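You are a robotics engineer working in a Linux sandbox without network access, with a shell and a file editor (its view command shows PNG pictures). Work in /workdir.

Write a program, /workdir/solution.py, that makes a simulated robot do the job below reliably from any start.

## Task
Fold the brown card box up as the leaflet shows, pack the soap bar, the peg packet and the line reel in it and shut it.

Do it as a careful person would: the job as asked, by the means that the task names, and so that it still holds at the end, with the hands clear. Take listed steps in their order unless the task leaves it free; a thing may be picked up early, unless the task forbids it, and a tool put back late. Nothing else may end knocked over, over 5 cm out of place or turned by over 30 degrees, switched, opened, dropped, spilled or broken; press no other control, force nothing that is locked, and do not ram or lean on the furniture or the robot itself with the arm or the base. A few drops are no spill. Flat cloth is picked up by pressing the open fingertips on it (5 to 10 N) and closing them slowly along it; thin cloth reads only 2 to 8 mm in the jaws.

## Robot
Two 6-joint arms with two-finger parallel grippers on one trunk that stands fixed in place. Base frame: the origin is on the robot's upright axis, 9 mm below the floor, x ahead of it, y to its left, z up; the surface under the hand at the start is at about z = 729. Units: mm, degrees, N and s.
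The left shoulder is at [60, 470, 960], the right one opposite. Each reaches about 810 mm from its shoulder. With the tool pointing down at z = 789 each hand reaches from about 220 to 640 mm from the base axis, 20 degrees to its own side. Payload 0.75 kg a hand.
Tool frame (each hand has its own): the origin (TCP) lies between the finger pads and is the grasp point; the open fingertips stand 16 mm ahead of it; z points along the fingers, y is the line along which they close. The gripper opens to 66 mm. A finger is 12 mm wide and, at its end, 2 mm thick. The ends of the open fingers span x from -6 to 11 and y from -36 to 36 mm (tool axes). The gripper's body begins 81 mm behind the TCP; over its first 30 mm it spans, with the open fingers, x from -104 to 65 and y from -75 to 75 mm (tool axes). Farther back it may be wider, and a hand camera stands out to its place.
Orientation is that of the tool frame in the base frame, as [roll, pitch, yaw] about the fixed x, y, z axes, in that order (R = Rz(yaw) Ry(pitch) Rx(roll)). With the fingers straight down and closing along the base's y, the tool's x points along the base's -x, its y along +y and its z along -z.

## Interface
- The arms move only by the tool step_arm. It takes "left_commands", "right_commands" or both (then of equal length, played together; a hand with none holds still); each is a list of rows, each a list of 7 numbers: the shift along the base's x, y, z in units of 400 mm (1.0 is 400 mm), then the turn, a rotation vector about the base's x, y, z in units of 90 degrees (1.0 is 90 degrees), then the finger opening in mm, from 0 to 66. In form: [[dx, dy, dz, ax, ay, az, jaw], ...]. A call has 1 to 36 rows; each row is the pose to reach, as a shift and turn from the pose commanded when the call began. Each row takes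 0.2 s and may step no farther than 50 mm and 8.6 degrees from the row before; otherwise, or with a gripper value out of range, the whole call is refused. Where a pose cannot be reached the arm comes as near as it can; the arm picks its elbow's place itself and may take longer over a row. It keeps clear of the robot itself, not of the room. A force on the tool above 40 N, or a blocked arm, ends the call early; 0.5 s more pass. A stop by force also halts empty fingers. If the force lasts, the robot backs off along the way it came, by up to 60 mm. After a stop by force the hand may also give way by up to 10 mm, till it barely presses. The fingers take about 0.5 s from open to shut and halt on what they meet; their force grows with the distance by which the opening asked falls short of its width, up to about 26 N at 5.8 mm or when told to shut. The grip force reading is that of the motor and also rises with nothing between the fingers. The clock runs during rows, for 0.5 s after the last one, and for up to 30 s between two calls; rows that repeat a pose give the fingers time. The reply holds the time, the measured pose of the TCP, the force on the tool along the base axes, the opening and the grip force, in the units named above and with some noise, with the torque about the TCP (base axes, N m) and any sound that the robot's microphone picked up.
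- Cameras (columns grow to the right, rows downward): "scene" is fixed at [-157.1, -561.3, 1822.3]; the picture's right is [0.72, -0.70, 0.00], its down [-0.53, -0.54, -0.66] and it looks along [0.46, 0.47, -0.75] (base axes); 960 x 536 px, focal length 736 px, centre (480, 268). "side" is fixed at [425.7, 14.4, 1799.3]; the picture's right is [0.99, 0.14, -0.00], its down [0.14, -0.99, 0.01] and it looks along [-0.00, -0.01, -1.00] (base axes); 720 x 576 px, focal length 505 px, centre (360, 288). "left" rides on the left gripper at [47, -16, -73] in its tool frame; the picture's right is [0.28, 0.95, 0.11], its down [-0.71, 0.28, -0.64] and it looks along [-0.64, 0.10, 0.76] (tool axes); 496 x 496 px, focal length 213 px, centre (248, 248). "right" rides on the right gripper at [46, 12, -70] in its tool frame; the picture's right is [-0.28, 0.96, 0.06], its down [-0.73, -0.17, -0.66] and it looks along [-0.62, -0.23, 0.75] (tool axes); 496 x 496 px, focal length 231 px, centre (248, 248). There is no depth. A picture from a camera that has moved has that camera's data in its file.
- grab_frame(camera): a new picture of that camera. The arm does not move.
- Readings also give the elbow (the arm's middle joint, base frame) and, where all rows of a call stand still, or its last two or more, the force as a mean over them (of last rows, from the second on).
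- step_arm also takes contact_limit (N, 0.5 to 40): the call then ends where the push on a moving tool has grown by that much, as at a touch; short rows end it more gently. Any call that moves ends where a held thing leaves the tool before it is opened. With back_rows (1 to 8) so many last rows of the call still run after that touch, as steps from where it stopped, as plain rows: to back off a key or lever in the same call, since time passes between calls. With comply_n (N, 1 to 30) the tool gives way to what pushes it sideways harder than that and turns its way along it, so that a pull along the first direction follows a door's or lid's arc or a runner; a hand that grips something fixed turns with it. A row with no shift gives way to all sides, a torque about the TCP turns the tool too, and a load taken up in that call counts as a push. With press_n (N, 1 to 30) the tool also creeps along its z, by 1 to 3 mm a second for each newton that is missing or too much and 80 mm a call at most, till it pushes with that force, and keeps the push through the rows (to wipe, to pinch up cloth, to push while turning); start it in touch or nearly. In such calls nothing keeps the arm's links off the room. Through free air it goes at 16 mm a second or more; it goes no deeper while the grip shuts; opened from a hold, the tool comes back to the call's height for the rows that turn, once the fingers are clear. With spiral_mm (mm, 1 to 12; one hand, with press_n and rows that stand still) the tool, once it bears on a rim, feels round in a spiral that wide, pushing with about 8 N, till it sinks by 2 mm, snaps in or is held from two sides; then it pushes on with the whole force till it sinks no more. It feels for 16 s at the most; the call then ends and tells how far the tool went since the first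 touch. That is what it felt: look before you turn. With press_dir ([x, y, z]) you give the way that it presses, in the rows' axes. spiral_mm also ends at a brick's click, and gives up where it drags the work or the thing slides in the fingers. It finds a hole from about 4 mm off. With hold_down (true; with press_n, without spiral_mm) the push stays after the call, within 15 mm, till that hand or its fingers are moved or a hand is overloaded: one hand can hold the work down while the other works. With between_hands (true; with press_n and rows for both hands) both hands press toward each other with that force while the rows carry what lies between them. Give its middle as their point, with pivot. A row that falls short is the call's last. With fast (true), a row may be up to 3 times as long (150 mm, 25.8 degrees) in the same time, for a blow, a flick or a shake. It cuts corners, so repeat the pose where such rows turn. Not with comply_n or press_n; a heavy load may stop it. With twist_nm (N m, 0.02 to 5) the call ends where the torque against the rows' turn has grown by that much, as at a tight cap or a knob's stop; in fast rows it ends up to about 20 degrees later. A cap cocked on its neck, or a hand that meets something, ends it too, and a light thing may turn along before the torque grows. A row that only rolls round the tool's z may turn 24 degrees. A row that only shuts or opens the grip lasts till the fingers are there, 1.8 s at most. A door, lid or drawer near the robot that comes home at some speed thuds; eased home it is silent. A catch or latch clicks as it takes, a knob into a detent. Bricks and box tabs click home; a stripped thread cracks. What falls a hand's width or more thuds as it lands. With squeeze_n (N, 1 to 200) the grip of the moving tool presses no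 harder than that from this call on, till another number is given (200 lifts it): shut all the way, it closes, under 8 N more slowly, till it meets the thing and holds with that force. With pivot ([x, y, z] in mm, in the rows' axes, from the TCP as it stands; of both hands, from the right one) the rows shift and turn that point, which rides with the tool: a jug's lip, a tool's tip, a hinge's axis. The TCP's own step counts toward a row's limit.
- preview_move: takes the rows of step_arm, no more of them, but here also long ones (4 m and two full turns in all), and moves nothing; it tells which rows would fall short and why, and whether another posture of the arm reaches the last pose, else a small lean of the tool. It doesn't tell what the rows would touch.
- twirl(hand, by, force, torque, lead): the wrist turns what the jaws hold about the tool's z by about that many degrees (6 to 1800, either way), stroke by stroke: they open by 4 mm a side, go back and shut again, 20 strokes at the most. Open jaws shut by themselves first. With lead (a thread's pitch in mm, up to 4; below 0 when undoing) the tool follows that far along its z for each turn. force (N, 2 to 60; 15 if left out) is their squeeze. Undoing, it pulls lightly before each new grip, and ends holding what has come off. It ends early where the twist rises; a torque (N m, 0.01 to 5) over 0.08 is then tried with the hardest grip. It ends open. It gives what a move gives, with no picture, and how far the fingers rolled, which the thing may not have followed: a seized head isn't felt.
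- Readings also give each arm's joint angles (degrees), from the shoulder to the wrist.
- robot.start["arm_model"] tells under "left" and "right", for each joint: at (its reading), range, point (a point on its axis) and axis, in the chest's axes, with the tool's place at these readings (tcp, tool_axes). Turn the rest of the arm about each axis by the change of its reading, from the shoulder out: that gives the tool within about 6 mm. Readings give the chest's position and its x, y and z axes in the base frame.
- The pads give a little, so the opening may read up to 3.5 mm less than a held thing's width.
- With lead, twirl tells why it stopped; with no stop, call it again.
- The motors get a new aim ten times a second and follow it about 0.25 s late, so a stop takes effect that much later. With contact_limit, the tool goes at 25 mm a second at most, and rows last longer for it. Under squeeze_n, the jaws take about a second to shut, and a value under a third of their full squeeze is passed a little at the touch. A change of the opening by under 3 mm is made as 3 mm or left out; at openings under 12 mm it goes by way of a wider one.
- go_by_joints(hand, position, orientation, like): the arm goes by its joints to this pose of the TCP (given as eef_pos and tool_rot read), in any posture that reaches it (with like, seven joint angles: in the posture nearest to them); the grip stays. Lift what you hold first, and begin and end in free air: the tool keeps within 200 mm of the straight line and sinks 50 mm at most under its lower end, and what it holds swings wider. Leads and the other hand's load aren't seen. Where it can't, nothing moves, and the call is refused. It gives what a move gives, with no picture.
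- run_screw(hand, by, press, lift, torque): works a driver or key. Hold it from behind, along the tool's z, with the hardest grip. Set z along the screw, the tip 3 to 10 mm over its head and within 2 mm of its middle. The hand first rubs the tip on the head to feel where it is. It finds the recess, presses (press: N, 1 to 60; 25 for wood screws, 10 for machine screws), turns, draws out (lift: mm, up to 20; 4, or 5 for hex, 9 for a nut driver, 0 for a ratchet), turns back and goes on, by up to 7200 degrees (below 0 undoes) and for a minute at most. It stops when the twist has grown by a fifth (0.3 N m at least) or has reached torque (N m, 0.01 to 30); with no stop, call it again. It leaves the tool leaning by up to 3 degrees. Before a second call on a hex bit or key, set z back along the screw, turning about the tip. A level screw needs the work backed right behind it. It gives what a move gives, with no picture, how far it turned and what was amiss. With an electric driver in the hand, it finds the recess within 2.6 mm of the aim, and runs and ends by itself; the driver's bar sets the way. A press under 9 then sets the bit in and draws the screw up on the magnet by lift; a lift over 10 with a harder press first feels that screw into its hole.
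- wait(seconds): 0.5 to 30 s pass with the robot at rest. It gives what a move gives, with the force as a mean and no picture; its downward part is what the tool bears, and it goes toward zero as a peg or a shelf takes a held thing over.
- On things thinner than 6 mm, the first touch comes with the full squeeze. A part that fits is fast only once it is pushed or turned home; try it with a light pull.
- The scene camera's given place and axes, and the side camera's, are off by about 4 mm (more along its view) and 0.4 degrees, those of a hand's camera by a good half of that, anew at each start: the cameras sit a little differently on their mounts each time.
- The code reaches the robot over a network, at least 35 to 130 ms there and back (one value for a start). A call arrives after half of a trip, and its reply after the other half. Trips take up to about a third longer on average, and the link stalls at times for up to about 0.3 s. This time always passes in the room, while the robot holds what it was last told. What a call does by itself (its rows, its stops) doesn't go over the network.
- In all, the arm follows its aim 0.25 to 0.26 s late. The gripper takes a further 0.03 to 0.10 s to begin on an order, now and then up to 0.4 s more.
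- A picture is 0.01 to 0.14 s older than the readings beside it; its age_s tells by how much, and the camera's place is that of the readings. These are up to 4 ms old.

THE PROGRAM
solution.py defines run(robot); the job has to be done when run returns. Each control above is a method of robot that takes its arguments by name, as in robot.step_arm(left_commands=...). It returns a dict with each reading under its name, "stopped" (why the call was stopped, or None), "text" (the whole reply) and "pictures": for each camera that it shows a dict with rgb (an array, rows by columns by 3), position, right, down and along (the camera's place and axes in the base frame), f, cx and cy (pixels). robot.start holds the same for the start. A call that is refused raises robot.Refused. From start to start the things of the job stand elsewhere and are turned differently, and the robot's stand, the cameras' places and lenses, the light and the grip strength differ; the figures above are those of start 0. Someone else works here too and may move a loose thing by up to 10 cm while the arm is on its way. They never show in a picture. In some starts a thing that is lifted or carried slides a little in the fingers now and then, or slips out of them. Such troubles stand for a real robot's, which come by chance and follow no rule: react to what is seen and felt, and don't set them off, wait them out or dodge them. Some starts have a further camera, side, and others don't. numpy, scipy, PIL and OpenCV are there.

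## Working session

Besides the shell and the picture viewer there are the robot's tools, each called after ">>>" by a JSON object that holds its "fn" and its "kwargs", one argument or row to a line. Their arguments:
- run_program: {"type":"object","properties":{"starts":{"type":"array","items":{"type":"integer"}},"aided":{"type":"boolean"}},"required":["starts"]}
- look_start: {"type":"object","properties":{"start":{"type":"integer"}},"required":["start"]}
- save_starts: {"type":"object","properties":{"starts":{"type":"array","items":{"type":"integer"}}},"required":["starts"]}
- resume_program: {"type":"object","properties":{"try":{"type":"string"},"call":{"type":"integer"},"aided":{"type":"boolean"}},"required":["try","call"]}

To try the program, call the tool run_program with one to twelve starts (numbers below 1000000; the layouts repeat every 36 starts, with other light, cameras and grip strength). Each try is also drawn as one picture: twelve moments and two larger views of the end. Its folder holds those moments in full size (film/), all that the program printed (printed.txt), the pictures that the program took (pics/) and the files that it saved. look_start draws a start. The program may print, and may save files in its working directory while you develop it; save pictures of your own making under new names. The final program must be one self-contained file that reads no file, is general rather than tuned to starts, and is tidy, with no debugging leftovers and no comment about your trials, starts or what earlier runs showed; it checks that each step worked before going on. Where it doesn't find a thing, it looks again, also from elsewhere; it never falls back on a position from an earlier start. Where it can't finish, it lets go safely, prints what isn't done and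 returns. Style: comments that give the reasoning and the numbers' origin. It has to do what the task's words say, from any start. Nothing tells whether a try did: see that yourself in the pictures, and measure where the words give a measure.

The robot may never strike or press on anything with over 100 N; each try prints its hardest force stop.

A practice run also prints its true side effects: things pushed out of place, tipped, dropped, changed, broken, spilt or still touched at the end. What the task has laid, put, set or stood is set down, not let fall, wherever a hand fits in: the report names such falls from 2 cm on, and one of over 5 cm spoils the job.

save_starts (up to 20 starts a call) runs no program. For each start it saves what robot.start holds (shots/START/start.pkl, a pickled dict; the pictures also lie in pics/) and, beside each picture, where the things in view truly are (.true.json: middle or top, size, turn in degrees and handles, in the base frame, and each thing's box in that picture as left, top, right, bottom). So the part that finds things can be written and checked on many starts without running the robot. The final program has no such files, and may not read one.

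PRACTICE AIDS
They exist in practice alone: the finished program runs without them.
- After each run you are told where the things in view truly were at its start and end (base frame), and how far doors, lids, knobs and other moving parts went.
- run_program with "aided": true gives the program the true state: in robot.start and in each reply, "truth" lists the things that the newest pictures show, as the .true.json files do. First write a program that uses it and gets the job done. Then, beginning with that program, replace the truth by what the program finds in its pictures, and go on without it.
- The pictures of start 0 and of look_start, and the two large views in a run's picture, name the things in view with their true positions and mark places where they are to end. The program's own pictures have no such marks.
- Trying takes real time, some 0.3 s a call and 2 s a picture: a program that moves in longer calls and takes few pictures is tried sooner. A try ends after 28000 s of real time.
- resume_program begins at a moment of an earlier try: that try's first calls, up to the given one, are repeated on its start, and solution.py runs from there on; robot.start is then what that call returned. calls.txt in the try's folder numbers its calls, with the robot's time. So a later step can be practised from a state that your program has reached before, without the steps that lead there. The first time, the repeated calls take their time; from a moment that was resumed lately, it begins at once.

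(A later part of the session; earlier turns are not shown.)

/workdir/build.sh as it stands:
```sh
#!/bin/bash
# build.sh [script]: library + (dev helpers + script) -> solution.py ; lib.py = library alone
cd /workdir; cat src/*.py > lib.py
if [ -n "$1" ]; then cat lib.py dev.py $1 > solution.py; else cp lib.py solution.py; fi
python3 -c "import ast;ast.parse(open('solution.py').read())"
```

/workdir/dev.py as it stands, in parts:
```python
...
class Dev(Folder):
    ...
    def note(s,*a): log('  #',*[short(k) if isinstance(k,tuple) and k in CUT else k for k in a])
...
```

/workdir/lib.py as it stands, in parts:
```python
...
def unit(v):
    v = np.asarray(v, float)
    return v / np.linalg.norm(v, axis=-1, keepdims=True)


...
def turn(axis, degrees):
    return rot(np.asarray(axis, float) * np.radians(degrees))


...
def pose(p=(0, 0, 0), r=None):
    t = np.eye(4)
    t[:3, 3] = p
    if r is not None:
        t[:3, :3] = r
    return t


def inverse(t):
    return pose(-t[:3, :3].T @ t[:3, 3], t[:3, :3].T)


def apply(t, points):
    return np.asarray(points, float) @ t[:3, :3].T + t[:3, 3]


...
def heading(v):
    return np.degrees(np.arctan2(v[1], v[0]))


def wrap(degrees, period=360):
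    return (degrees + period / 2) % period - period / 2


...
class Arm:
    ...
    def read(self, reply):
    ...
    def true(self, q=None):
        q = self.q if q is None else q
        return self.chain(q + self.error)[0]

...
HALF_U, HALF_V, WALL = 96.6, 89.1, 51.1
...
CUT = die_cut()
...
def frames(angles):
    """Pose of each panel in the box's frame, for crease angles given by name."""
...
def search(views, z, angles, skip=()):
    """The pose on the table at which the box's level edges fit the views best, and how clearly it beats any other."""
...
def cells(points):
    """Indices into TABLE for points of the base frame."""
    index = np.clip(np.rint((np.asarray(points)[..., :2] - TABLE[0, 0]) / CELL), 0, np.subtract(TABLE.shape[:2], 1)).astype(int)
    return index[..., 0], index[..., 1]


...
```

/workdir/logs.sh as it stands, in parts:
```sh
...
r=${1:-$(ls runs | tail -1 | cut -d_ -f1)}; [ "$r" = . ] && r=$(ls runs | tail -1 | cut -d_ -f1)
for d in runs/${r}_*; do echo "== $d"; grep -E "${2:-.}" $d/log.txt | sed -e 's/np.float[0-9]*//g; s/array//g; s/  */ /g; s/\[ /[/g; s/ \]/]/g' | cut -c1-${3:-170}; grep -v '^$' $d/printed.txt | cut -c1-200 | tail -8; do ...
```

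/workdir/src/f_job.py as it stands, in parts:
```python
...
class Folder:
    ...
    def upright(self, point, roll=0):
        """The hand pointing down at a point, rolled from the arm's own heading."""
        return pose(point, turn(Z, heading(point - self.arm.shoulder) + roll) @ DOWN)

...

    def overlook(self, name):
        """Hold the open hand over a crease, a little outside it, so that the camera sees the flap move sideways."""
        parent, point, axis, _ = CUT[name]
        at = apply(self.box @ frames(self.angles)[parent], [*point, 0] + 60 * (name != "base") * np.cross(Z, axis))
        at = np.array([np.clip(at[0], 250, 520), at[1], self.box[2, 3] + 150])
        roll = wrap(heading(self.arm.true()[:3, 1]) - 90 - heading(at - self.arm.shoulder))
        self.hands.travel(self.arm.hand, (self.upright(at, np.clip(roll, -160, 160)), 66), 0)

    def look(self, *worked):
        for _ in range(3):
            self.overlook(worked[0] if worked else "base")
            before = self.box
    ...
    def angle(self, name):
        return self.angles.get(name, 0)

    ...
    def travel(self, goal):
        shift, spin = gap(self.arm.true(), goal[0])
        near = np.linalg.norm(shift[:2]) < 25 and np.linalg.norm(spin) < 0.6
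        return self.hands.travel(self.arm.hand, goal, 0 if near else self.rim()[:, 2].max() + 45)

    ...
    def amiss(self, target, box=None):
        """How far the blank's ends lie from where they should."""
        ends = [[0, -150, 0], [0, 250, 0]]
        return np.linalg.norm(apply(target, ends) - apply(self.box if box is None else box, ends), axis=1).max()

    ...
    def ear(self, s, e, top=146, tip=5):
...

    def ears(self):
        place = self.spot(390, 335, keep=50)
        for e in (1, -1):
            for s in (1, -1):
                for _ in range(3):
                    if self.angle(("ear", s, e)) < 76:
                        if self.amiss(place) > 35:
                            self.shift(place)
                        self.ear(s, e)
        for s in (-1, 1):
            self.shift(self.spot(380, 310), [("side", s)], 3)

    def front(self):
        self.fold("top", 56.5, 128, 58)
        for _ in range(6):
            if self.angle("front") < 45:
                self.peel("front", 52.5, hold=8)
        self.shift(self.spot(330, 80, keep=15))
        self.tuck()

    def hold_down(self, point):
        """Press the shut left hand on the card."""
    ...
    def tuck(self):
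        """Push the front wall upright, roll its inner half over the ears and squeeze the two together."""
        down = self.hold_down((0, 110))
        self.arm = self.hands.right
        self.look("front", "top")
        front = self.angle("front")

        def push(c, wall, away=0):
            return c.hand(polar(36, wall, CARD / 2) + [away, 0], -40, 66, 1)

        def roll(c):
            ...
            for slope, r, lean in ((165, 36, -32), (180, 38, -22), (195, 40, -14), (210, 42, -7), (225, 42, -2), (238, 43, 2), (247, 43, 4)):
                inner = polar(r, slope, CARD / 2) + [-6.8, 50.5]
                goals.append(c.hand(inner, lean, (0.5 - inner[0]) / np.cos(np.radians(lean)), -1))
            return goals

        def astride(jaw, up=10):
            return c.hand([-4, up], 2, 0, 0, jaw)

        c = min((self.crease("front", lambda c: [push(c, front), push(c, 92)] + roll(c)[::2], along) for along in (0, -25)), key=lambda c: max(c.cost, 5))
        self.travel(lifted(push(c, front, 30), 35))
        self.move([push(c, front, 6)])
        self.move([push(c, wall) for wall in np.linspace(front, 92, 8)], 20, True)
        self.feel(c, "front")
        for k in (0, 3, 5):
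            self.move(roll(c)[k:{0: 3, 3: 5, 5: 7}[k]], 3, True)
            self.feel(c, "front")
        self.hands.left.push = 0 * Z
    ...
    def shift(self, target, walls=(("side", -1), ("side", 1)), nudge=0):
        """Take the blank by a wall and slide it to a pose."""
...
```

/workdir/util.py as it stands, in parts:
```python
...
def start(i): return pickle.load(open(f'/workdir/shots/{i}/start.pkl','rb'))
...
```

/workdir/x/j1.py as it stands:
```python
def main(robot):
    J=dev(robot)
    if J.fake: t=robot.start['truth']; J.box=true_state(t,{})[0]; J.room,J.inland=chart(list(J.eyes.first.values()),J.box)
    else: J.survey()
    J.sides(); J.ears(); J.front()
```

View /workdir/v/a.png

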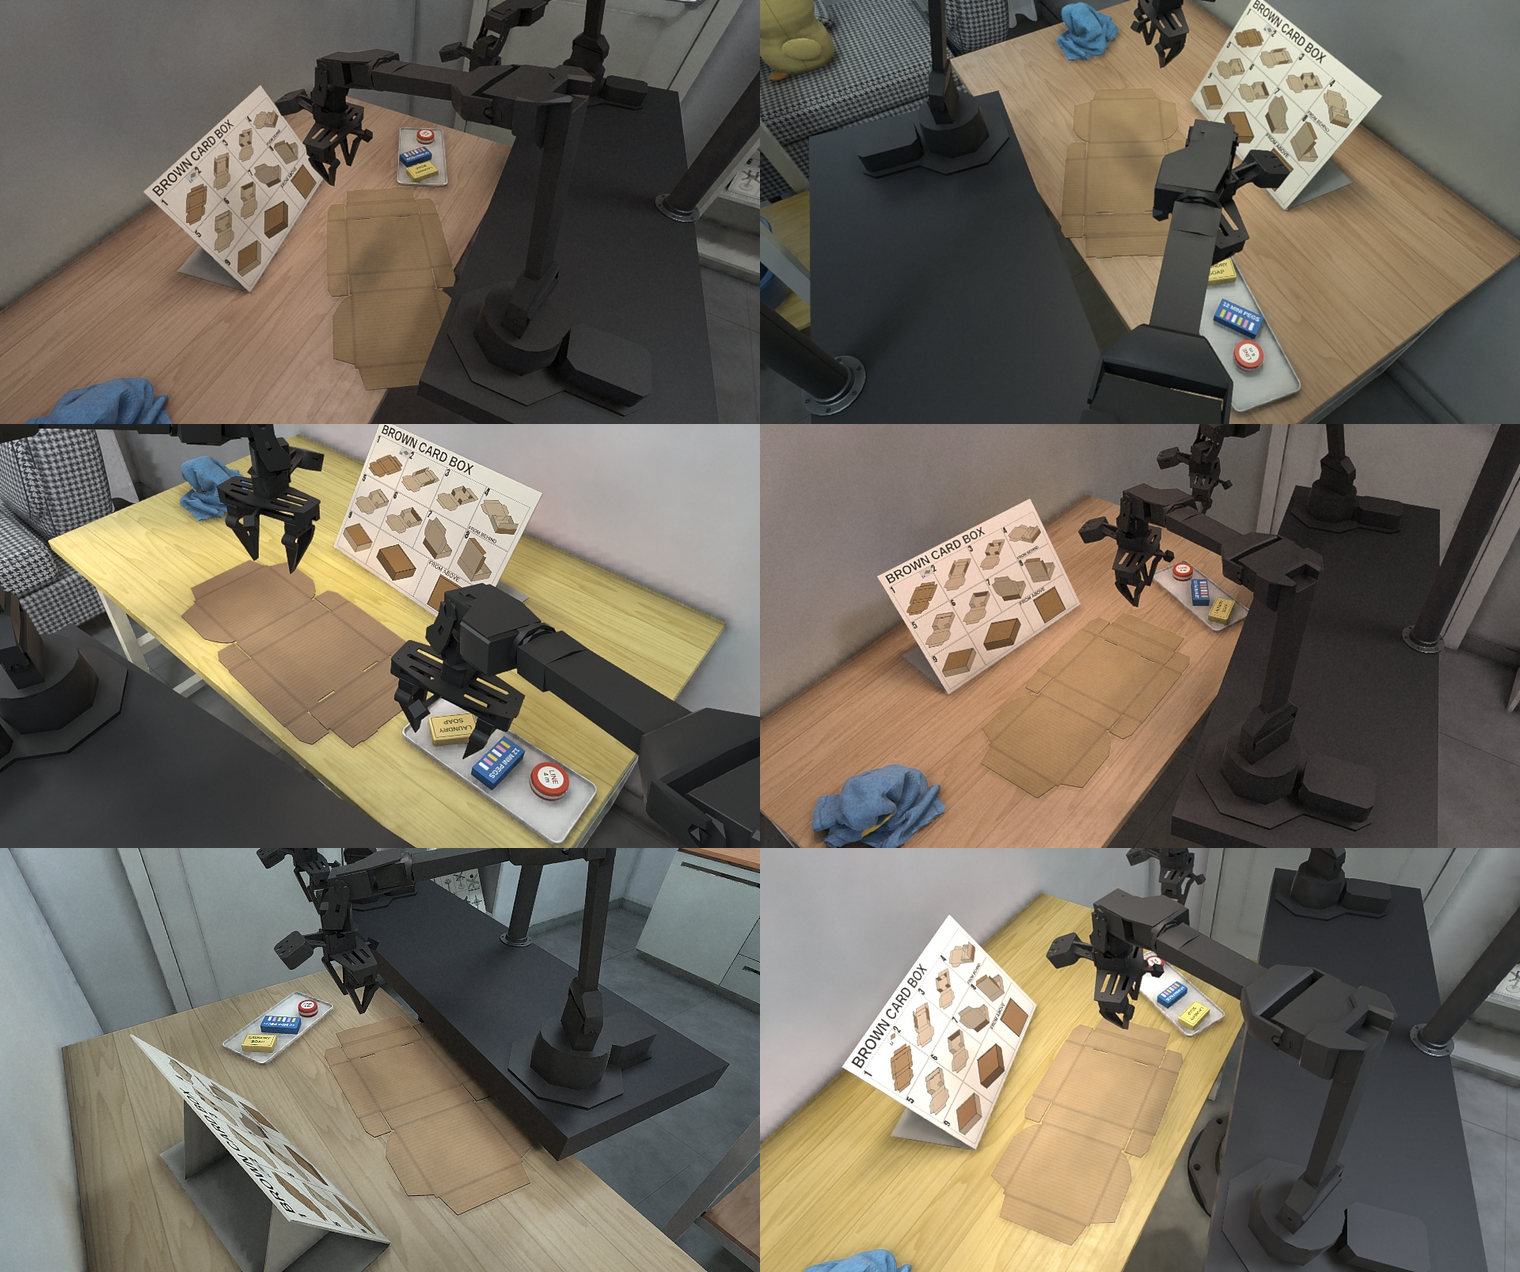

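```bash
cd /workdir && cat > ed.py <<'EOF'
"""tiny editing helpers: sub(file, old, new), method(file, name, text)"""
import re
def sub(f,a,b,n=1):
    f='/workdir/src/'+f if '/' not in f else f
    s=open(f).read(); assert s.count(a)>=1 and (n==0 or s.count(a)==n),(s.count(a),a); open(f,'w').write(s.replace(a,b))
def method(f,name,text,indent='    '):
    f='/workdir/src/'+f if '/' not in f else f
    s=open(f).read(); m=re.search(r'^'+indent+r'def '+name+r'\(.*?(?=^'+indent+r'def |^\S|\Z)' if indent else r'^def '+name+r'\(.*?\n(?=^\S|\Z)',s,re.S|re.M); assert m,name
    tail=re.search(r'\n*$',m[0])[0]
    open(f,'w').write(s[:m.start()]+(text.strip('\n')+tail if text.strip() else '')+s[m.end():])
EOF
python3 - <<'EOF'
from ed import *
F='f_job.py'
method(F,'overlook','''
    def overlook(self, name):
        """Hold the open hand over a crease, a little outside it, so that the camera sees the flap move sideways."""
        parent, point, axis, _ = CUT[name]
        at = apply(self.box @ frames(self.angles)[parent], [*point, 0] + 60 * (name != "base") * np.cross(Z, axis))
        at = np.array([np.clip(at[0], 250, 520), at[1], self.box[2, 3] + 150])
        out = (at - self.arm.shoulder) * [1, 1, 0]
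        beyond = max(0, np.linalg.norm(out) - 530)
        roll = 0 if beyond > 20 else wrap(heading(self.arm.true()[:3, 1]) - 90 - heading(out))
        self.hands.travel(self.arm.hand, (self.upright(at - beyond * unit(out), np.clip(roll, -160, 160)), 66), 0)
''')
method(F,'spot','''
    def lack(self, box, rim, keep, foot):
        """By how much the box at a pose would come too near the other things, or miss the table under a point."""
        return max(0, keep - self.room[cells(apply(box, rim))].min()) + max(0, 15 - self.inland[cells(apply(box, [*foot, 0]))])

    def spot(self, x, y, yaw=0, keep=30, foot=(0, 0)):
        """The clear pose nearest to this one."""
        rim = apply(inverse(self.box), self.rim()[::3])

        def placed(option):
            return pose([x + option[0], y + option[1], self.box[2, 3]], turn(Z, yaw + option[2]))

        best = min(np.mgrid[-10:41:10, -40:161:10, -9:16:3].reshape(3, -1).T, key=lambda option: abs(option) @ [1 / 5, 1 / 12, 1 / 2] + self.lack(placed(option), rim, keep, foot))
        self.note("spot", best + [x, y, yaw], round(self.lack(placed(best), rim, keep, foot), 1))
        return placed(best)

    def beside_tray(self, most=35):
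        """The clear pose that brings the front wall nearest to the right arm."""
        rim = apply(inverse(self.box), self.rim())
        rim = rim[rim[:, 2] < 16]

        def cost(box):
            reach = np.linalg.norm((apply(box, [-40, -HALF_V, 0]) - self.hands.right.shoulder)[:2])
            return max(reach, 500) + 5 * self.lack(box, rim, 8, (-45, 90)) + abs(heading(box[:3, 0]) - 10) / 3 + abs(box[0, 3] - 330) / 5 - box[1, 3] / 20

        best = min((pose([x, y, self.box[2, 3]], turn(Z, yaw)) for x in range(300, 361, 15) for y in range(20, 260, 6) for yaw in range(-10, most + 1, 5)), key=cost)
        self.note("beside", best[:2, 3], round(heading(best[:3, 0])), round(cost(best)))
        return best
''')
method(F,'ears','''
    def ears(self):
        place = self.spot(400, 320, keep=45)
        for e in (1, -1):
            for s in (1, -1):
                for _ in range(3):
                    if self.angle(("ear", s, e)) < 76:
                        if self.amiss(place) > 30:
                            self.shift(place)
                        self.ear(s, e)
        for s in (-1, 1):
            self.shift(self.spot(380, 310), [("side", s)], 3)
''')
sub(F,'self.shift(self.spot(330, 80, keep=15))','self.shift(self.beside_tray())')
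sub(F,'for along in (0, -25)), key','for along in (0, -25, -50)), key')
sub(F,'self.hold_down((0, 110))','self.hold_down((20, 105))')
EOF
./build.sh x/j1.py && python3 fake.py 1 12 22 28 && grep -E "spot|beside|crease front|FAIL" /tmp/fk/log.txt
```

```text
1 ok 193 430
12 ok 185 430
22 ok 178 412
28 ok 177 404
  # spot [390 230  12] 0
  # spot [390 230  12] 0
  # spot [400 320   0] 0
  # spot [380 310   0] 0
  # spot [380 310   0] 0
  # crease front 0.4 (0, -1)
  # crease front 0.3 (0, -1)
  # beside [330.  56.] 10 497
  # crease front 0.3 (0, -1)
  # crease front 0.3 (0, -1)
  # crease front 0.4 (0, -1)
```

>>> {"fn": "run_program", "kwargs": {
  "starts": [1,12,22,28,30,35],
  "aided": true
}}

```text
start 1: the program ran to its end; ended at 181 s after 115 calls; force stops 0; side effects: gift box is still touched; picture: runs/098_start1/film.png
truly, at the start (base frame, mm): brown card box middle [383.0, 274.0, 712.0], turned 31.0 degrees; soap bar middle [397.0, -5.0, 725.0], turned 52.0 degrees; brown card box inside top [383.0, 276.0, 713.0], turned 31.0 degrees; peg packet middle [440.0, -62.0, 726.0], turned 53.0 degrees; line reel middle [451.0, -174.0, 726.0], turned -112.0 degrees; brown card box right side middle [489.0, 337.0, 712.0], turned to -0.0 degrees (shut 90.0, open 0.0); brown card box right back ear middle [430.0, 435.0, 712.0], turned to 0.0 degrees (shut 90.0, open 0.0); small white tray middle [430.0, -88.0, 717.0], turned -158.0 degrees; brown card box left front ear middle [337.0, 113.0, 712.0], turned to -0.0 degrees (shut 90.0, open 0.0); brown card box back wall middle [325.0, 373.0, 712.0], turned to -0.0 degrees (shut 90.0, open 0.0); brown card box right front ear middle [547.0, 238.0, 712.0], turned to -0.0 degrees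 (shut 90.0, open 0.0); card box leaflet middle [718.0, 343.0, 843.0], turned -82.0 degrees; brown card box front wall middle [442.0, 176.0, 712.0], turned to -0.0 degrees (shut 90.0, open 0.0); brown card box right lid wing middle [363.0, 527.0, 712.0], turned to 0.0 degrees (shut 90.0, open 0.0); brown card box wall top middle [457.0, 151.0, 712.0], turned to -0.0 degrees (shut 90.0, open 0.0); brown card box lid middle [269.0, 467.0, 712.0], turned to -0.0 degrees (shut 90.0, open 0.0)
truly, at the end (base frame, mm): brown card box middle [309.0, 222.0, 925.0], turned 16.0 degrees; soap bar middle [398.0, -7.0, 725.0], turned 52.0 degrees; brown card box inside top [307.0, 223.0, 926.0], turned 16.0 degrees; peg packet middle [441.0, -64.0, 726.0], turned 53.0 degrees; line reel middle [451.0, -175.0, 726.0], turned -112.0 degrees; brown card box left side middle [259.0, 208.0, 815.0], turned to 3.0 degrees (shut 90.0, open 0.0); brown card box left front ear middle [294.0, 99.0, 813.0], turned to 0.0 degrees (shut 90.0, open 0.0); brown card box left back ear middle [224.0, 317.0, 817.0], turned to 0.0 degrees (shut 90.0, open 0.0); brown card box front wall middle [344.0, 113.0, 923.0], turned to 0.1 degrees (shut 90.0, open 0.0); brown card box back wall middle [274.0, 331.0, 927.0], turned to -2.3 degrees (shut 90.0, open 0.0); brown card box wall top middle [353.0, 85.0, 923.0], turned to 0.1 degrees (shut 90.0, open 0.0); brown card box inner wall middle [362.0, 58.0, 922.0], turned to 0.1 degrees (shut 90.0, open 0.0); brown card box right side middle [358.0, 236.0, 1036.0], turned to 0.0 degrees (shut 90.0, open 0.0); brown card box left lid wing middle [201.0, 428.0, 824.0], turned to 0.5 degrees (shut 90.0, open 0.0); brown card box right front ear middle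 [393.0, 126.0, 1034.0], turned to 0.0 degrees (shut 90.0, open 0.0); brown card box right back ear middle [323.0, 344.0, 1038.0], turned to -0.0 degrees (shut 90.0, open 0.0)
truly, parts that move: brown card box right side turns from 90 (shut) to 0 (open) degrees: -0 at the start, -0 to -0 on the way, 0 at the end; brown card box right back ear turns from 90 (shut) to 0 (open) degrees: 0 at the start, 0 to 0.1 on the way, -0 at the end; brown card box left front ear turns from 90 (shut) to 0 (open) degrees: -0 at the start, -0 to -0 on the way, 0 at the end; brown card box back wall turns from 90 (shut) to 0 (open) degrees: -0 at the start, -2.4 to -0 on the way, -2.3 at the end; brown card box right front ear turns from 90 (shut) to 0 (open) degrees: -0 at the start, -0 to -0 on the way, 0 at the end; brown card box front wall turns from 90 (shut) to 0 (open) degrees: -0 at the start, -0 to 0.2 on the way, 0.1 at the end; brown card box right lid wing turns from 90 (shut) to 0 (open) degrees: 0 at the start, 0 to 0 on the way, 0 at the end; brown card box wall top turns from 90 (shut) to 0 (open) degrees: -0 at the start, -0 to 0.2 on the way, 0.1 at the end

start 12: the program ran to its end; ended at 224 s after 124 calls; force stops 0; side effects: gift box is still touched; picture: runs/098_start12/film.png
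truly, at the start (base frame, mm): brown card box middle [441.0, 279.0, 718.0], turned -12.0 degrees; soap bar middle [430.0, -14.0, 731.0], turned 132.0 degrees; brown card box inside top [442.0, 281.0, 720.0], turned -12.0 degrees; peg packet middle [413.0, -103.0, 731.0], turned 170.0 degrees; line reel middle [427.0, -182.0, 732.0], turned -142.0 degrees; small white tray middle [419.0, -96.0, 723.0], turned 173.0 degrees; brown card box left side middle [322.0, 305.0, 718.0], turned to 0.0 degrees (shut 90.0, open 0.0); brown card box inner wall middle [406.0, 111.0, 718.0], turned to -0.0 degrees (shut 90.0, open 0.0); brown card box left front ear middle [298.0, 192.0, 718.0], turned to -0.0 degrees (shut 90.0, open 0.0); brown card box front wall middle [417.0, 167.0, 718.0], turned to -0.0 degrees (shut 90.0, open 0.0); brown card box left back ear middle [346.0, 417.0, 718.0], turned to 0.0 degrees (shut 90.0, open 0.0); brown card box wall top middle [411.0, 139.0, 718.0], turned to -0.0 degrees (shut 90.0, open 0.0); brown card box back wall middle [465.0, 392.0, 718.0], turned to -0.0 degrees (shut 90.0, open 0.0); brown card box right side middle [561.0, 254.0, 718.0], turned to 0.0 degrees (shut 90.0, open 0.0); brown card box right front ear middle [537.0, 141.0, 718.0], turned to -0.0 degrees (shut 90.0, open 0.0); brown card box right back ear middle [584.0, 366.0, 718.0], turned to 0.0 degrees (shut 90.0, open 0.0)
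truly, at the end (base frame, mm): brown card box middle [322.0, 288.0, 930.0], turned 7.0 degrees; soap bar middle [430.0, -14.0, 731.0], turned 132.0 degrees; brown card box inside top [321.0, 290.0, 931.0], turned 7.0 degrees; peg packet middle [413.0, -103.0, 731.0], turned 170.0 degrees; line reel middle [427.0, -182.0, 732.0], turned -142.0 degrees; brown card box left side middle [271.0, 282.0, 819.0], turned to 0.7 degrees (shut 90.0, open 0.0); brown card box left front ear middle [288.0, 168.0, 819.0], turned to 0.1 degrees (shut 90.0, open 0.0); brown card box left back ear middle [255.0, 395.0, 820.0], turned to 0.5 degrees (shut 90.0, open 0.0); brown card box front wall middle [338.0, 175.0, 929.0], turned to 0.1 degrees (shut 90.0, open 0.0); brown card box back wall middle [307.0, 402.0, 931.0], turned to -2.0 degrees (shut 90.0, open 0.0); brown card box wall top middle [342.0, 146.0, 929.0], turned to -0.0 degrees (shut 90.0, open 0.0); brown card box inner wall middle [346.0, 118.0, 929.0], turned to -0.0 degrees (shut 90.0, open 0.0); brown card box right side middle [373.0, 295.0, 1041.0], turned to 0.0 degrees (shut 90.0, open 0.0); brown card box left lid wing middle [250.0, 509.0, 827.0], turned to 0.6 degrees (shut 90.0, open 0.0); brown card box right front ear middle [389.0, 181.0, 1040.0], turned to 0.0 degrees (shut 90.0, open 0.0); brown card box right back ear middle [357.0, 408.0, 1042.0], turned to 0.3 degrees (shut 90.0, open 0.0)
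truly, parts that move: brown card box left side turns from 90 (shut) to 0 (open) degrees: 0 at the start, 0 to 0.7 on the way, 0.7 at the end; brown card box inner wall turns from 90 (shut) to 0 (open) degrees: -0 at the start, -0 to -0 on the way, -0 at the end; brown card box left front ear turns from 90 (shut) to 0 (open) degrees: -0 at the start, -0 to 0.1 on the way, 0.1 at the end; brown card box front wall turns from 90 (shut) to 0 (open) degrees: -0 at the start, -0 to 0.1 on the way, 0.1 at the end; brown card box left back ear turns from 90 (shut) to 0 (open) degrees: 0 at the start, 0 to 0.5 on the way, 0.5 at the end; brown card box wall top turns from 90 (shut) to 0 (open) degrees: -0 at the start, -0 to -0 on the way, -0 at the end; brown card box back wall turns from 90 (shut) to 0 (open) degrees: -0 at the start, -2.1 to -0 on the way, -2 at the end; brown card box right side turns from 90 (shut) to 0 (open) degrees: 0 at the start, 0 to 0 on the way, 0 at the end

start 22: the program ran to its end; ended at 313 s after 183 calls; force stops 0; side effects: none; picture: runs/098_start22/film.png
truly, at the start (base frame, mm): brown card box middle [450.0, 240.0, 726.0], turned -12.0 degrees; soap bar middle [258.0, -55.0, 738.0], turned -91.0 degrees; brown card box inside top [450.0, 242.0, 727.0], turned -12.0 degrees; peg packet middle [331.0, -106.0, 740.0], turned -70.0 degrees; line reel middle [402.0, -176.0, 740.0], turned -155.0 degrees; small white tray middle [333.0, -107.0, 730.0], turned -125.0 degrees; brown card box left side middle [330.0, 266.0, 726.0], turned to 0.0 degrees (shut 90.0, open 0.0); brown card box left back ear middle [354.0, 377.0, 726.0], turned to 0.0 degrees (shut 90.0, open 0.0); brown card box left front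 ear middle [307.0, 153.0, 726.0], turned to -0.0 degrees (shut 90.0, open 0.0); brown card box back wall middle [474.0, 352.0, 726.0], turned to -0.0 degrees (shut 90.0, open 0.0); brown card box inner wall middle [414.0, 72.0, 726.0], turned to -0.0 degrees (shut 90.0, open 0.0); brown card box front wall middle [426.0, 128.0, 726.0], turned to -0.0 degrees (shut 90.0, open 0.0); brown card box wall top middle [420.0, 100.0, 726.0], turned to -0.0 degrees (shut 90.0, open 0.0); brown card box right side middle [569.0, 215.0, 726.0], turned to 0.0 degrees (shut 90.0, open 0.0); brown card box left lid wing middle [388.0, 486.0, 726.0], turned to 0.0 degrees (shut 90.0, open 0.0); brown card box lid middle [497.0, 460.0, 726.0], turned to 0.0 degrees (shut 90.0, open 0.0)
truly, at the end (base frame, mm): brown card box middle [434.0, 227.0, 726.0], turned 4.0 degrees; soap bar middle [258.0, -55.0, 738.0], turned -91.0 degrees; brown card box inside top [434.0, 229.0, 727.0], turned 4.0 degrees; peg packet middle [331.0, -106.0, 740.0], turned -70.0 degrees; line reel middle [402.0, -176.0, 740.0], turned -155.0 degrees; brown card box left side middle [312.0, 219.0, 726.0], turned to 1.0 degrees (shut 90.0, open 0.0); brown card box left front ear middle [320.0, 105.0, 726.0], turned to 0.2 degrees (shut 90.0, open 0.0); brown card box left back ear middle [305.0, 333.0, 726.0], turned to 0.6 degrees (shut 90.0, open 0.0); brown card box front wall middle [441.0, 113.0, 726.0], turned to -0.4 degrees (shut 90.0, open 0.0); brown card box back wall middle [427.0, 342.0, 726.0], turned to -0.1 degrees (shut 90.0, open 0.0); brown card box wall top middle [443.0, 84.0, 726.0], turned to 0.4 degrees (shut 90.0, open 0.0); brown card box inner wall middle [445.0, 56.0, 726.0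], turned to 0.5 degrees (shut 90.0, open 0.0); brown card box left lid wing middle [308.0, 447.0, 726.0], turned to 0.6 degrees (shut 90.0, open 0.0); brown card box lid middle [420.0, 451.0, 726.0], turned to 0.1 degrees (shut 90.0, open 0.0); brown card box right side middle [556.0, 235.0, 726.0], turned to 0.1 degrees (shut 90.0, open 0.0); brown card box right front ear middle [563.0, 120.0, 726.0], turned to -0.3 degrees (shut 90.0, open 0.0)
truly, parts that move: brown card box left side turns from 90 (shut) to 0 (open) degrees: 0 at the start, 0 to 1 on the way, 1 at the end; brown card box left back ear turns from 90 (shut) to 0 (open) degrees: 0 at the start, 0 to 0.7 on the way, 0.6 at the end; brown card box left front ear turns from 90 (shut) to 0 (open) degrees: -0 at the start, -0 to 0.2 on the way, 0.2 at the end; brown card box back wall turns from 90 (shut) to 0 (open) degrees: -0 at the start, -0.1 to 0.4 on the way, -0.1 at the end; brown card box inner wall turns from 90 (shut) to 0 (open) degrees: -0 at the start, -0 to 0.9 on the way, 0.5 at the end; brown card box front wall turns from 90 (shut) to 0 (open) degrees: -0 at the start, -0.4 to 0.9 on the way, -0.4 at the end; brown card box wall top turns from 90 (shut) to 0 (open) degrees: -0 at the start, -0 to 1 on the way, 0.4 at the end; brown card box right side turns from 90 (shut) to 0 (open) degrees: 0 at the start, 0 to 0.7 on the way, 0.1 at the end

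start 28: the program ran to its end; ended at 1047 s after 565 calls; force stops 1, the hardest at 45 N; side effects: none; picture: runs/098_start28/film.png
truly, at the start (base frame, mm): brown card box middle [324.0, 174.0, 730.0], turned -10.0 degrees; soap bar middle [458.0, -112.0, 744.0], turned -127.0 degrees; brown card box inside top [325.0, 176.0, 732.0], turned -10.0 degrees; peg packet middle [378.0, -117.0, 744.0], turned 74.0 degrees; line reel middle [569.0, -103.0, 743.0], turned -26.0 degrees; brown card box right side middle [445.0, 152.0, 730.0], turned to 0.0 degrees (shut 90.0, open 0.0); brown card box back wall middle [345.0, 287.0, 730.0], turned to -0.0 degrees (shut 90.0, open 0.0); brown card box right back ear middle [465.0, 265.0, 730.0], turned to 0.0 degrees (shut 90.0, open 0.0); brown card box inner wall middle [294.0, 5.0, 730.0], turned to -0.0 degrees (shut 90.0, open 0.0); brown card box wall top middle [299.0, 32.0, 730.0], turned to -0.0 degrees (shut 90.0, open 0.0); brown card box front wall middle [304.0, 61.0, 730.0], turned to -0.0 degrees (shut 90.0, open 0.0); small white tray middle [478.0, -121.0, 735.0], turned -95.0 degrees; brown card box right front ear middle [424.0, 39.0, 730.0], turned to -0.0 degrees (shut 90.0, open 0.0); brown card box left side middle [204.0, 195.0, 730.0], turned to 0.0 degrees (shut 90.0, open 0.0); brown card box left back ear middle [224.0, 308.0, 730.0], turned to 0.0 degrees (shut 90.0, open 0.0); brown card box lid middle [364.0, 395.0, 730.0], turned to 0.0 degrees (shut 90.0, open 0.0)
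truly, at the end (base frame, mm): brown card box middle [309.0, 103.0, 730.0], turned 13.0 degrees; soap bar middle [461.0, -123.0, 744.0], turned -123.0 degrees; brown card box inside top [308.0, 105.0, 732.0], turned 13.0 degrees; peg packet middle [381.0, -133.0, 744.0], turned 77.0 degrees; line reel middle [571.0, -108.0, 743.0], turned -22.0 degrees; brown card box right back ear middle [359.0, 205.0, 760.0], turned to 85.4 degrees (shut 90.0, open 0.0); brown card box left back ear middle [221.0, 174.0, 757.0], turned to 84.8 degrees (shut 90.0, open 0.0); brown card box back wall middle [283.0, 215.0, 730.0], turned to 0.0 degrees (shut 90.0, open 0.0); brown card box right side middle [406.0, 126.0, 756.0], turned to 81.7 degrees (shut 90.0, open 0.0); brown card box lid middle [258.0, 322.0, 730.0], turned to 0.0 degrees (shut 90.0, open 0.0); brown card box left side middle [213.0, 81.0, 756.0], turned to 87.2 degrees (shut 90.0, open 0.0); brown card box right lid wing middle [366.0, 350.0, 730.0], turned to 0.1 degrees (shut 90.0, open 0.0); brown card box left lid wing middle [148.0, 300.0, 730.0], turned to 0.4 degrees (shut 90.0, open 0.0); brown card box right front ear middle [399.0, 31.0, 760.0], turned to 80.0 degrees (shut 90.0, open 0.0); brown card box left front ear middle [262.0, 2.0, 757.0], turned to 85.6 degrees (shut 90.0, open 0.0); brown card box lid flap middle [234.0, 424.0, 730.0], turned to 0.2 degrees (shut 90.0, open 0.0)
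truly, parts that move: brown card box right side turns from 90 (shut) to 0 (open) degrees: 0 at the start, 0 to 137.9 on the way, 81.7 at the end; brown card box back wall turns from 90 (shut) to 0 (open) degrees: -0 at the start, -1 to 0.8 on the way, 0 at the end; brown card box right back ear turns from 90 (shut) to 0 (open) degrees: 0 at the start, -8 to 146.7 on the way, 85.4 at the end; brown card box inner wall turns from 90 (shut) to 0 (open) degrees: -0 at the start, -0.2 to 119.6 on the way, 55.1 at the end; brown card box wall top turns from 90 (shut) to 0 (open) degrees: -0 at the start, -0.3 to 14.1 on the way, 0.4 at the end; brown card box front wall turns from 90 (shut) to 0 (open) degrees: -0 at the start, -0.6 to 1.9 on the way, -0.1 at the end; brown card box right front ear turns from 90 (shut) to 0 (open) degrees: -0 at the start, -8 to 139 on the way, 80 at the end; brown card box left side turns from 90 (shut) to 0 (open) degrees: 0 at the start, 0 to 148.1 on the way, 87.2 at the end

start 30: the program ran to its end; ended at 970 s after 497 calls; force stops 0; side effects: gift tray was pushed out of place; picture: runs/098_start30/film.png
truly, at the start (base frame, mm): brown card box middle [283.0, 244.0, 726.0], turned -2.0 degrees; soap bar middle [551.0, 16.0, 739.0], turned 150.0 degrees; brown card box inside top [283.0, 246.0, 727.0], turned -2.0 degrees; peg packet middle [484.0, -32.0, 738.0], turned -31.0 degrees; line reel middle [400.0, -69.0, 740.0], turned 153.0 degrees; brown card box right side middle [405.0, 240.0, 726.0], turned to 0.0 degrees (shut 90.0, open 0.0); brown card box right back ear middle [408.0, 354.0, 726.0], turned to 0.0 degrees (shut 90.0, open 0.0); brown card box right front ear middle [402.0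, 125.0, 726.0], turned to -0.0 degrees (shut 90.0, open 0.0); brown card box back wall middle [286.0, 359.0, 726.0], turned to -0.0 degrees (shut 90.0, open 0.0); brown card box front wall middle [280.0, 129.0, 726.0], turned to -0.0 degrees (shut 90.0, open 0.0); small white tray middle [483.0, -41.0, 731.0], turned 122.0 degrees; card box leaflet middle [647.0, 417.0, 857.0], turned -72.0 degrees; brown card box right lid wing middle [402.0, 468.0, 726.0], turned to 0.0 degrees (shut 90.0, open 0.0); brown card box wall top middle [279.0, 100.0, 726.0], turned to -0.0 degrees (shut 90.0, open 0.0); brown card box inner wall middle [278.0, 72.0, 726.0], turned to -0.0 degrees (shut 90.0, open 0.0); brown card box lid middle [290.0, 468.0, 726.0], turned to 0.0 degrees (shut 90.0, open 0.0)
truly, at the end (base frame, mm): brown card box middle [336.0, 60.0, 726.0], turned 9.0 degrees; soap bar middle [565.0, -39.0, 739.0], turned 169.0 degrees; brown card box inside top [336.0, 62.0, 728.0], turned 9.0 degrees; peg packet middle [517.0, -106.0, 738.0], turned -13.0 degrees; line reel middle [448.0, -166.0, 740.0], turned 171.0 degrees; brown card box right back ear middle [389.0, 159.0, 752.0], turned to 84.1 degrees (shut 90.0, open 0.0); brown card box left back ear middle [253.0, 137.0, 753.0], turned to 82.8 degrees (shut 90.0, open 0.0); brown card box back wall middle [317.0, 174.0, 726.0], turned to 0.0 degrees (shut 90.0, open 0.0); brown card box right side middle [431.0, 76.0, 752.0], turned to 89.6 degrees (shut 90.0, open 0.0); brown card box lid middle [299.0, 282.0, 726.0], turned to 0.0 degrees (shut 90.0, open 0.0); brown card box left side middle [239.0, 44.0, 752.0], turned to 87.4 degrees (shut 90.0, open 0.0); brown card box right lid wing middle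 [409.0, 303.0, 726.0], turned to 0.1 degrees (shut 90.0, open 0.0); brown card box left lid wing middle [188.0, 267.0, 726.0], turned to 0.1 degrees (shut 90.0, open 0.0); brown card box right front ear middle [418.0, -18.0, 752.0], turned to 79.6 degrees (shut 90.0, open 0.0); brown card box left front ear middle [283.0, -38.0, 753.0], turned to 84.0 degrees (shut 90.0, open 0.0); brown card box lid flap middle [282.0, 385.0, 726.0], turned to 0.0 degrees (shut 90.0, open 0.0)
truly, parts that move: brown card box right side turns from 90 (shut) to 0 (open) degrees: 0 at the start, 0 to 151 on the way, 89.6 at the end; brown card box right back ear turns from 90 (shut) to 0 (open) degrees: 0 at the start, -39.4 to 143.9 on the way, 84.1 at the end; brown card box right front ear turns from 90 (shut) to 0 (open) degrees: -0 at the start, -38.9 to 136.4 on the way, 79.6 at the end; brown card box back wall turns from 90 (shut) to 0 (open) degrees: -0 at the start, -1.1 to 1.2 on the way, 0 at the end; brown card box front wall turns from 90 (shut) to 0 (open) degrees: -0 at the start, -0.7 to 1 on the way, -0 at the end; brown card box right lid wing turns from 90 (shut) to 0 (open) degrees: 0 at the start, 0 to 0.1 on the way, 0.1 at the end; brown card box wall top turns from 90 (shut) to 0 (open) degrees: -0 at the start, -0.1 to 12.5 on the way, 0.6 at the end; brown card box inner wall turns from 90 (shut) to 0 (open) degrees: -0 at the start, -0.2 to 121.4 on the way, 54.9 at the end

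start 35: the program ran to its end; ended at 1112 s after 582 calls; force stops 0; side effects: none; picture: runs/098_start35/film.png
truly, at the start (base frame, mm): brown card box middle [302.0, 177.0, 718.0], turned 10.0 degrees; soap bar middle [292.0, -200.0, 731.0], turned 34.0 degrees; brown card box inside top [302.0, 179.0, 720.0], turned 10.0 degrees; peg packet middle [377.0, -201.0, 732.0], turned 88.0 degrees; line reel middle [454.0, -196.0, 732.0], turned 116.0 degrees; small white tray middle [380.0, -201.0, 723.0], turned -87.0 degrees; brown card box front wall middle [322.0, 64.0, 718.0], turned to -0.0 degrees (shut 90.0, open 0.0); brown card box wall top middle [327.0, 36.0, 718.0], turned to -0.0 degrees (shut 90.0, open 0.0); brown card box right side middle [423.0, 199.0, 718.0], turned to 0.0 degrees (shut 90.0, open 0.0); brown card box right front ear middle [442.0, 85.0, 718.0], turned to -0.0 degrees (shut 90.0, open 0.0); brown card box inner wall middle [332.0, 8.0, 718.0], turned to -0.0 degrees (shut 90.0, open 0.0); brown card box left side middle [182.0, 156.0, 718.0], turned to 0.0 degrees (shut 90.0, open 0.0); brown card box left front ear middle [202.0, 43.0, 718.0], turned to -0.0 degrees (shut 90.0, open 0.0); brown card box back wall middle [282.0, 290.0, 718.0], turned to -0.0 degrees (shut 90.0, open 0.0); brown card box right back ear middle [403.0, 311.0, 718.0], turned to 0.0 degrees (shut 90.0, open 0.0); brown card box left back ear middle [162.0, 269.0, 718.0], turned to 0.0 degrees (shut 90.0, open 0.0)
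truly, at the end (base frame, mm): brown card box middle [333.0, 53.0, 719.0], turned 9.0 degrees; soap bar middle [292.0, -200.0, 731.0], turned 34.0 degrees; brown card box inside top [333.0, 55.0, 720.0], turned 9.0 degrees; peg packet middle [377.0, -201.0, 732.0], turned 88.0 degrees; line reel middle [454.0, -196.0, 732.0], turned 116.0 degrees; brown card box right back ear middle [390.0, 152.0, 747.0], turned to 82.6 degrees (shut 90.0, open 0.0); brown card box left back ear middle [252.0, 129.0, 744.0], turned to 85.0 degrees (shut 90.0, open 0.0); brown card box back wall middle [315.0, 166.0, 719.0], turned to 0.0 degrees (shut 90.0, open 0.0); brown card box right side middle [432.0, 69.0, 744.0], turned to 82.7 degrees (shut 90.0, open 0.0); brown card box lid middle [298.0, 274.0, 718.0], turned to 0.0 degrees (shut 90.0, open 0.0); brown card box left side middle [238.0, 38.0, 744.0], turned to 89.5 degrees (shut 90.0, open 0.0); brown card box right lid wing middle [408.0, 295.0, 719.0], turned to 0.2 degrees (shut 90.0, open 0.0); brown card box left lid wing middle [187.0, 260.0, 719.0], turned to 0.1 degrees (shut 90.0, open 0.0); brown card box right front ear middle [418.0, -25.0, 747.0], turned to 80.0 degrees (shut 90.0, open 0.0); brown card box left front ear middle [281.0, -45.0, 744.0], turned to 85.2 degrees (shut 90.0, open 0.0); brown card box lid flap middle [281.0, 378.0, 719.0], turned to 0.0 degrees (shut 90.0, open 0.0)
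truly, parts that move: brown card box front wall turns from 90 (shut) to 0 (open) degrees: -0 at the start, -1.6 to 0.8 on the way, -0 at the end; brown card box wall top turns from 90 (shut) to 0 (open) degrees: -0 at the start, -0.1 to 15.1 on the way, 3.1 at the end; brown card box right side turns from 90 (shut) to 0 (open) degrees: 0 at the start, 0 to 139.5 on the way, 82.7 at the end; brown card box right front ear turns from 90 (shut) to 0 (open) degrees: -0 at the start, -10.3 to 139.8 on the way, 80 at the end; brown card box inner wall turns from 90 (shut) to 0 (open) degrees: -0 at the start, -0.2 to 117.8 on the way, 53.5 at the end; brown card box left side turns from 90 (shut) to 0 (open) degrees: 0 at the start, 0 to 149.5 on the way, 89.5 at the end; brown card box left front ear turns from 90 (shut) to 0 (open) degrees: -0 at the start, -41.4 to 146 on the way, 85.2 at the end; brown card box back wall turns from 90 (shut) to 0 (open) degrees: -0 at the start, -0.6 to 1.4 on the way, 0 at the end
```

```bash
cd /workdir; for s in 1 12 22; do echo == $s; sed -e 's/np.float[0-9]*//g; s/array//g; s/  */ /g; s/\[ /[/g; s/ \]/]/g' runs/098_start$s/log.txt | cut -c1-150 | head -42; done
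```

```text
== 1
 # 4.0 26 [0.8 0.9 0.9 0.9] [0.6 0.6 0.6] [0.7 0.3 -0.3 -1.9 -2. 2.1] [0.4 0.5 -0.4 -1.2 -1.8 -0.]
 # off [7.4 0.2 -0.7] 0.01
 # spot [390 280 12] 0
48 t98/73 pose [406.3 270.5] 28.7 | err 0.7 sup 0.69 0.2s
56 t106/82 pose [384.9 280.6] 25.5 | err 0.2 sup 0.69 0.2s
64 t116/91 pose [407.3 277.1] 22.5 | err 0.7 sup 0.70 0.2s
72 t125/99 pose [390.6 281.8] 19.9 | err 0.3 sup 0.69 0.2s
80 t134/108 pose [397.5 278.8] 18.9 | err 0.2 sup 0.69 0.2s
88 t143/116 pose [388.4 281.] 17.6 | err 0.1 sup 0.69 0.2s
 # crease s- 3.0 (0, -1)
 # -2.9
 in -6.0,2.2 out 50.1,-0.5 (-0.6) F [-9.7 3.9 22.4] o 56.2 g 6.6 
 in -10.1,2.9 out 20.5,34.5 (59.3) F [-15.1 3. 23.1] o 44.0 g 0.0 s-=3 
104 t170/145 s- [327.5 261.1] 17.0 s-=3 | err 445.7 s-+17 sup 0.23 3.1s BAD
108 t175/154 s- [316.5 239.8] 15.7 s-=3 | err 222.7 s-+79 sup 0.30 3.3s BAD
112 t181/163 s- [316.3 222.2] 15.6 s-=3 | err 223.0 s-+79 sup 0.31 3.0s BAD
FAILED the box is not to be seen
== 12
 # 2.7 26 [0.7 0.7 0.8 0.8] [0.7 0.7 0.8] [-1.3 -0.1 -0.1 2.6 1.3 3.5] [-1.3 -0.4 0.5 3.8 -0.3 -3.6]
 # off [-2. 2.3 0.5] 0.42
 # spot [420 310 12] 5.0
49 t108/85 pose [396.7 307.7] 1.7 | err 0.6 sup 0.78 0.2s
53 t110/87 pose [396.7 307.7] 1.7 | err 0.6 sup 0.78 0.2s
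61 t120/97 pose [419.6 309.9] 5.5 | err 0.3 sup 0.78 0.2s
69 t130/107 pose [411.1 311.6] 8.2 | err 0.4 sup 0.77 0.2s
 # crease s- 7.8 (0, -1)
 # -3.3
 in -7.4,1.4 out 50.3,-1.7 (-1.9) F [-7.7 2.4 17.7] o 57.8 g 6.8 
 in -12.6,2.6 out 17.3,33.7 (62.8) F [-13.1 4.2 17.] o 43.2 g 0.0 s-=0 
83 t160/133 s- [416.7 311.] 8.4 s-=0 | err 0.5 sup 0.78 0.5s
 # crease s- 6.9 (0, -1)
 # -3.0
 in -6.7,1.3 out 49.6,-1.7 (-2.0) F [-9.5 2.8 21.2] o 56.4 g 8.8 
 in -12.2,2.5 out 18.5,34.5 (61.8) F [-14.8 4.9 22.8] o 44.4 g 0.0 s-=0 
97 t186/157 s- [423.7 310.2] 8.4 s-=0 | err 0.5 sup 0.76 0.5s
 # crease s- 6.1 (0, -1)
 # -3.1
 in -6.5,1.2 out 50.0,-1.8 (-2.1) F [-10.5 2.2 21.3] o 56.6 g 6.7 
 in -13.4,2.1 out 17.9,34.5 (62.6) F [-13.2 3.7 23.9] o 45.1 g 0.2 s-=0 
113 t214/187 s- [359.4 304.6] 7.9 s-=1 | err 377.6 s-+57 sup 0.25 3.1s BAD
117 t218/196 s- [321.5 297.7] 8.6 s-=1 | err 226.6 s-+54 sup 0.26 3.1s BAD
121 t223/205 s- [320.1 289.9] 7.6 s-=1 | err 422.4 s-+94 sup 0.25 3.0s BAD
FAILED the box is not to be seen
== 22
 # 6.6 26 [0.7 0.8 0.8 0.8] [0.6 0.6 0.7] [-0.2 -0.3 0.2 0.9 -0.9 -0.5] [1.3 0.1 0.1 -3.4 -1.8 -4.9]
 # off [2.9 -0.2 -0.5] 0.19
 # spot [390 230 12] 0
49 t104/81 pose [376.8 236.4] 0.7 | err 0.6 sup 0.69 0.2s
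53 t106/84 pose [376.8 236.4] 0.7 | err 0.5 sup 0.70 0.2s
61 t117/94 pose [394.1 225.] 4.3 | err 0.3 sup 0.69 0.2s
69 t127/104 pose [383. 230.4] 7.8 | err 0.2 sup 0.68 0.2s
 # crease s- 0.4 (0, -1)
 # -2.7
 in -6.1,1.9 out 49.6,-0.8 (-0.9) F [-9. 3.9 18.] o 55.7 g 8.2 
 in -11.6,3.3 out 18.5,34.1 (61.5) F [-13.1 5.7 19.6] o 43.0 g 0.0 s-=0 
85 t154/127 s- [392.8 230.2] 7.9 s-=0 | err 1.0 sup 0.68 0.5s
 # crease s- 0.1 (0, -1)
 # -2.9
 in -5.4,2.1 out 50.2,-0.8 (-0.9) F [-8.2 2.3 17.6] o 55.7 g 7.9 
 in -8.1,3.2 out 22.5,35.2 (57.5) F [-15. 3.9 22.4] o 44.2 g 0.0 s-=0 
100 t176/147 s- [399.9 229.8] 7.3 s-=0 | err 1.0 sup 0.68 0.5s
 # crease s- 0.1 (0, -1)
 # -2.9
 in -7.0,2.0 out 49.4,-0.9 (-1.0) F [-7.5 1.6 23.7] o 56.4 g 9.0 
 in -9.8,3.3 out 21.4,35.9 (59.2) F [-15.1 4.4 22.7] o 45.1 g 0.1 s-=0 
116 t204/172 s- [405.9 228.8] 6.8 s-=0 | err 0.8 sup 0.68 0.5s
 # crease s- 0.1 (0, -1)
 # -2.9
 in -6.8,2.0 out 49.5,-1.0 (-1.1) F [-9.6 3.3 17.8] o 56.4 g 6.1 
 in -11.9,3.3 out 18.8,34.8 (61.6) F [-14.5 5.1 22.1] o 43.9 g 0.0 s-=0 
132 t231/198 s- [414.8 229.5] 6.6 s-=0 | err 0.8 sup 0.68 0.5s
 # crease s- 0.1 (0, -1)
 # -3.0
 in -6.4,2.0 out 49.7,-0.9 (-1.1) F [-7.8 0.2 25.] o 56.2 g 8.5 
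 in -10.1,3.3 out 20.6,35.3 (59.7) F [-15. 4.6 22.2] o 44.4 g 0.0 s-=0 
148 t258/223 s- [422. 228.8] 6.2 s-=0 | err 0.9 sup 0.69 0.5s
 # crease s- 0.1 (0, -1)
 # -2.9
 in -7.1,2.1 out 49.2,-0.8 (-0.9) F [-8.7 2. 19.9] o 56.4 g 8.8 
 in -10.2,3.3 out 21.1,35.8 (59.5) F [-14.1 4.4 23.3] o 45.1 g 0.0 s-=0 
164 t286/247 s- [428.2 227.] 4.9 s-=1 | err 0.6 sup 0.69 0.5s
 # crease s- 0.1 (0, -1)
 # -3.0
 in -6.1,2.1 out 50.0,-0.8 (-0.9) F [-9.4 1.8 22.] o 56.2 g 8.7 
 in -9.7,3.2 out 20.5,34.7 (59.3) F [-10.8 7.6 31.7] o 43.7 g 0.1 s-=0 
180 t313/272 s- [437. 227.] 3.8 s-=1 | err 0.8 sup 0.71 0.5s
```

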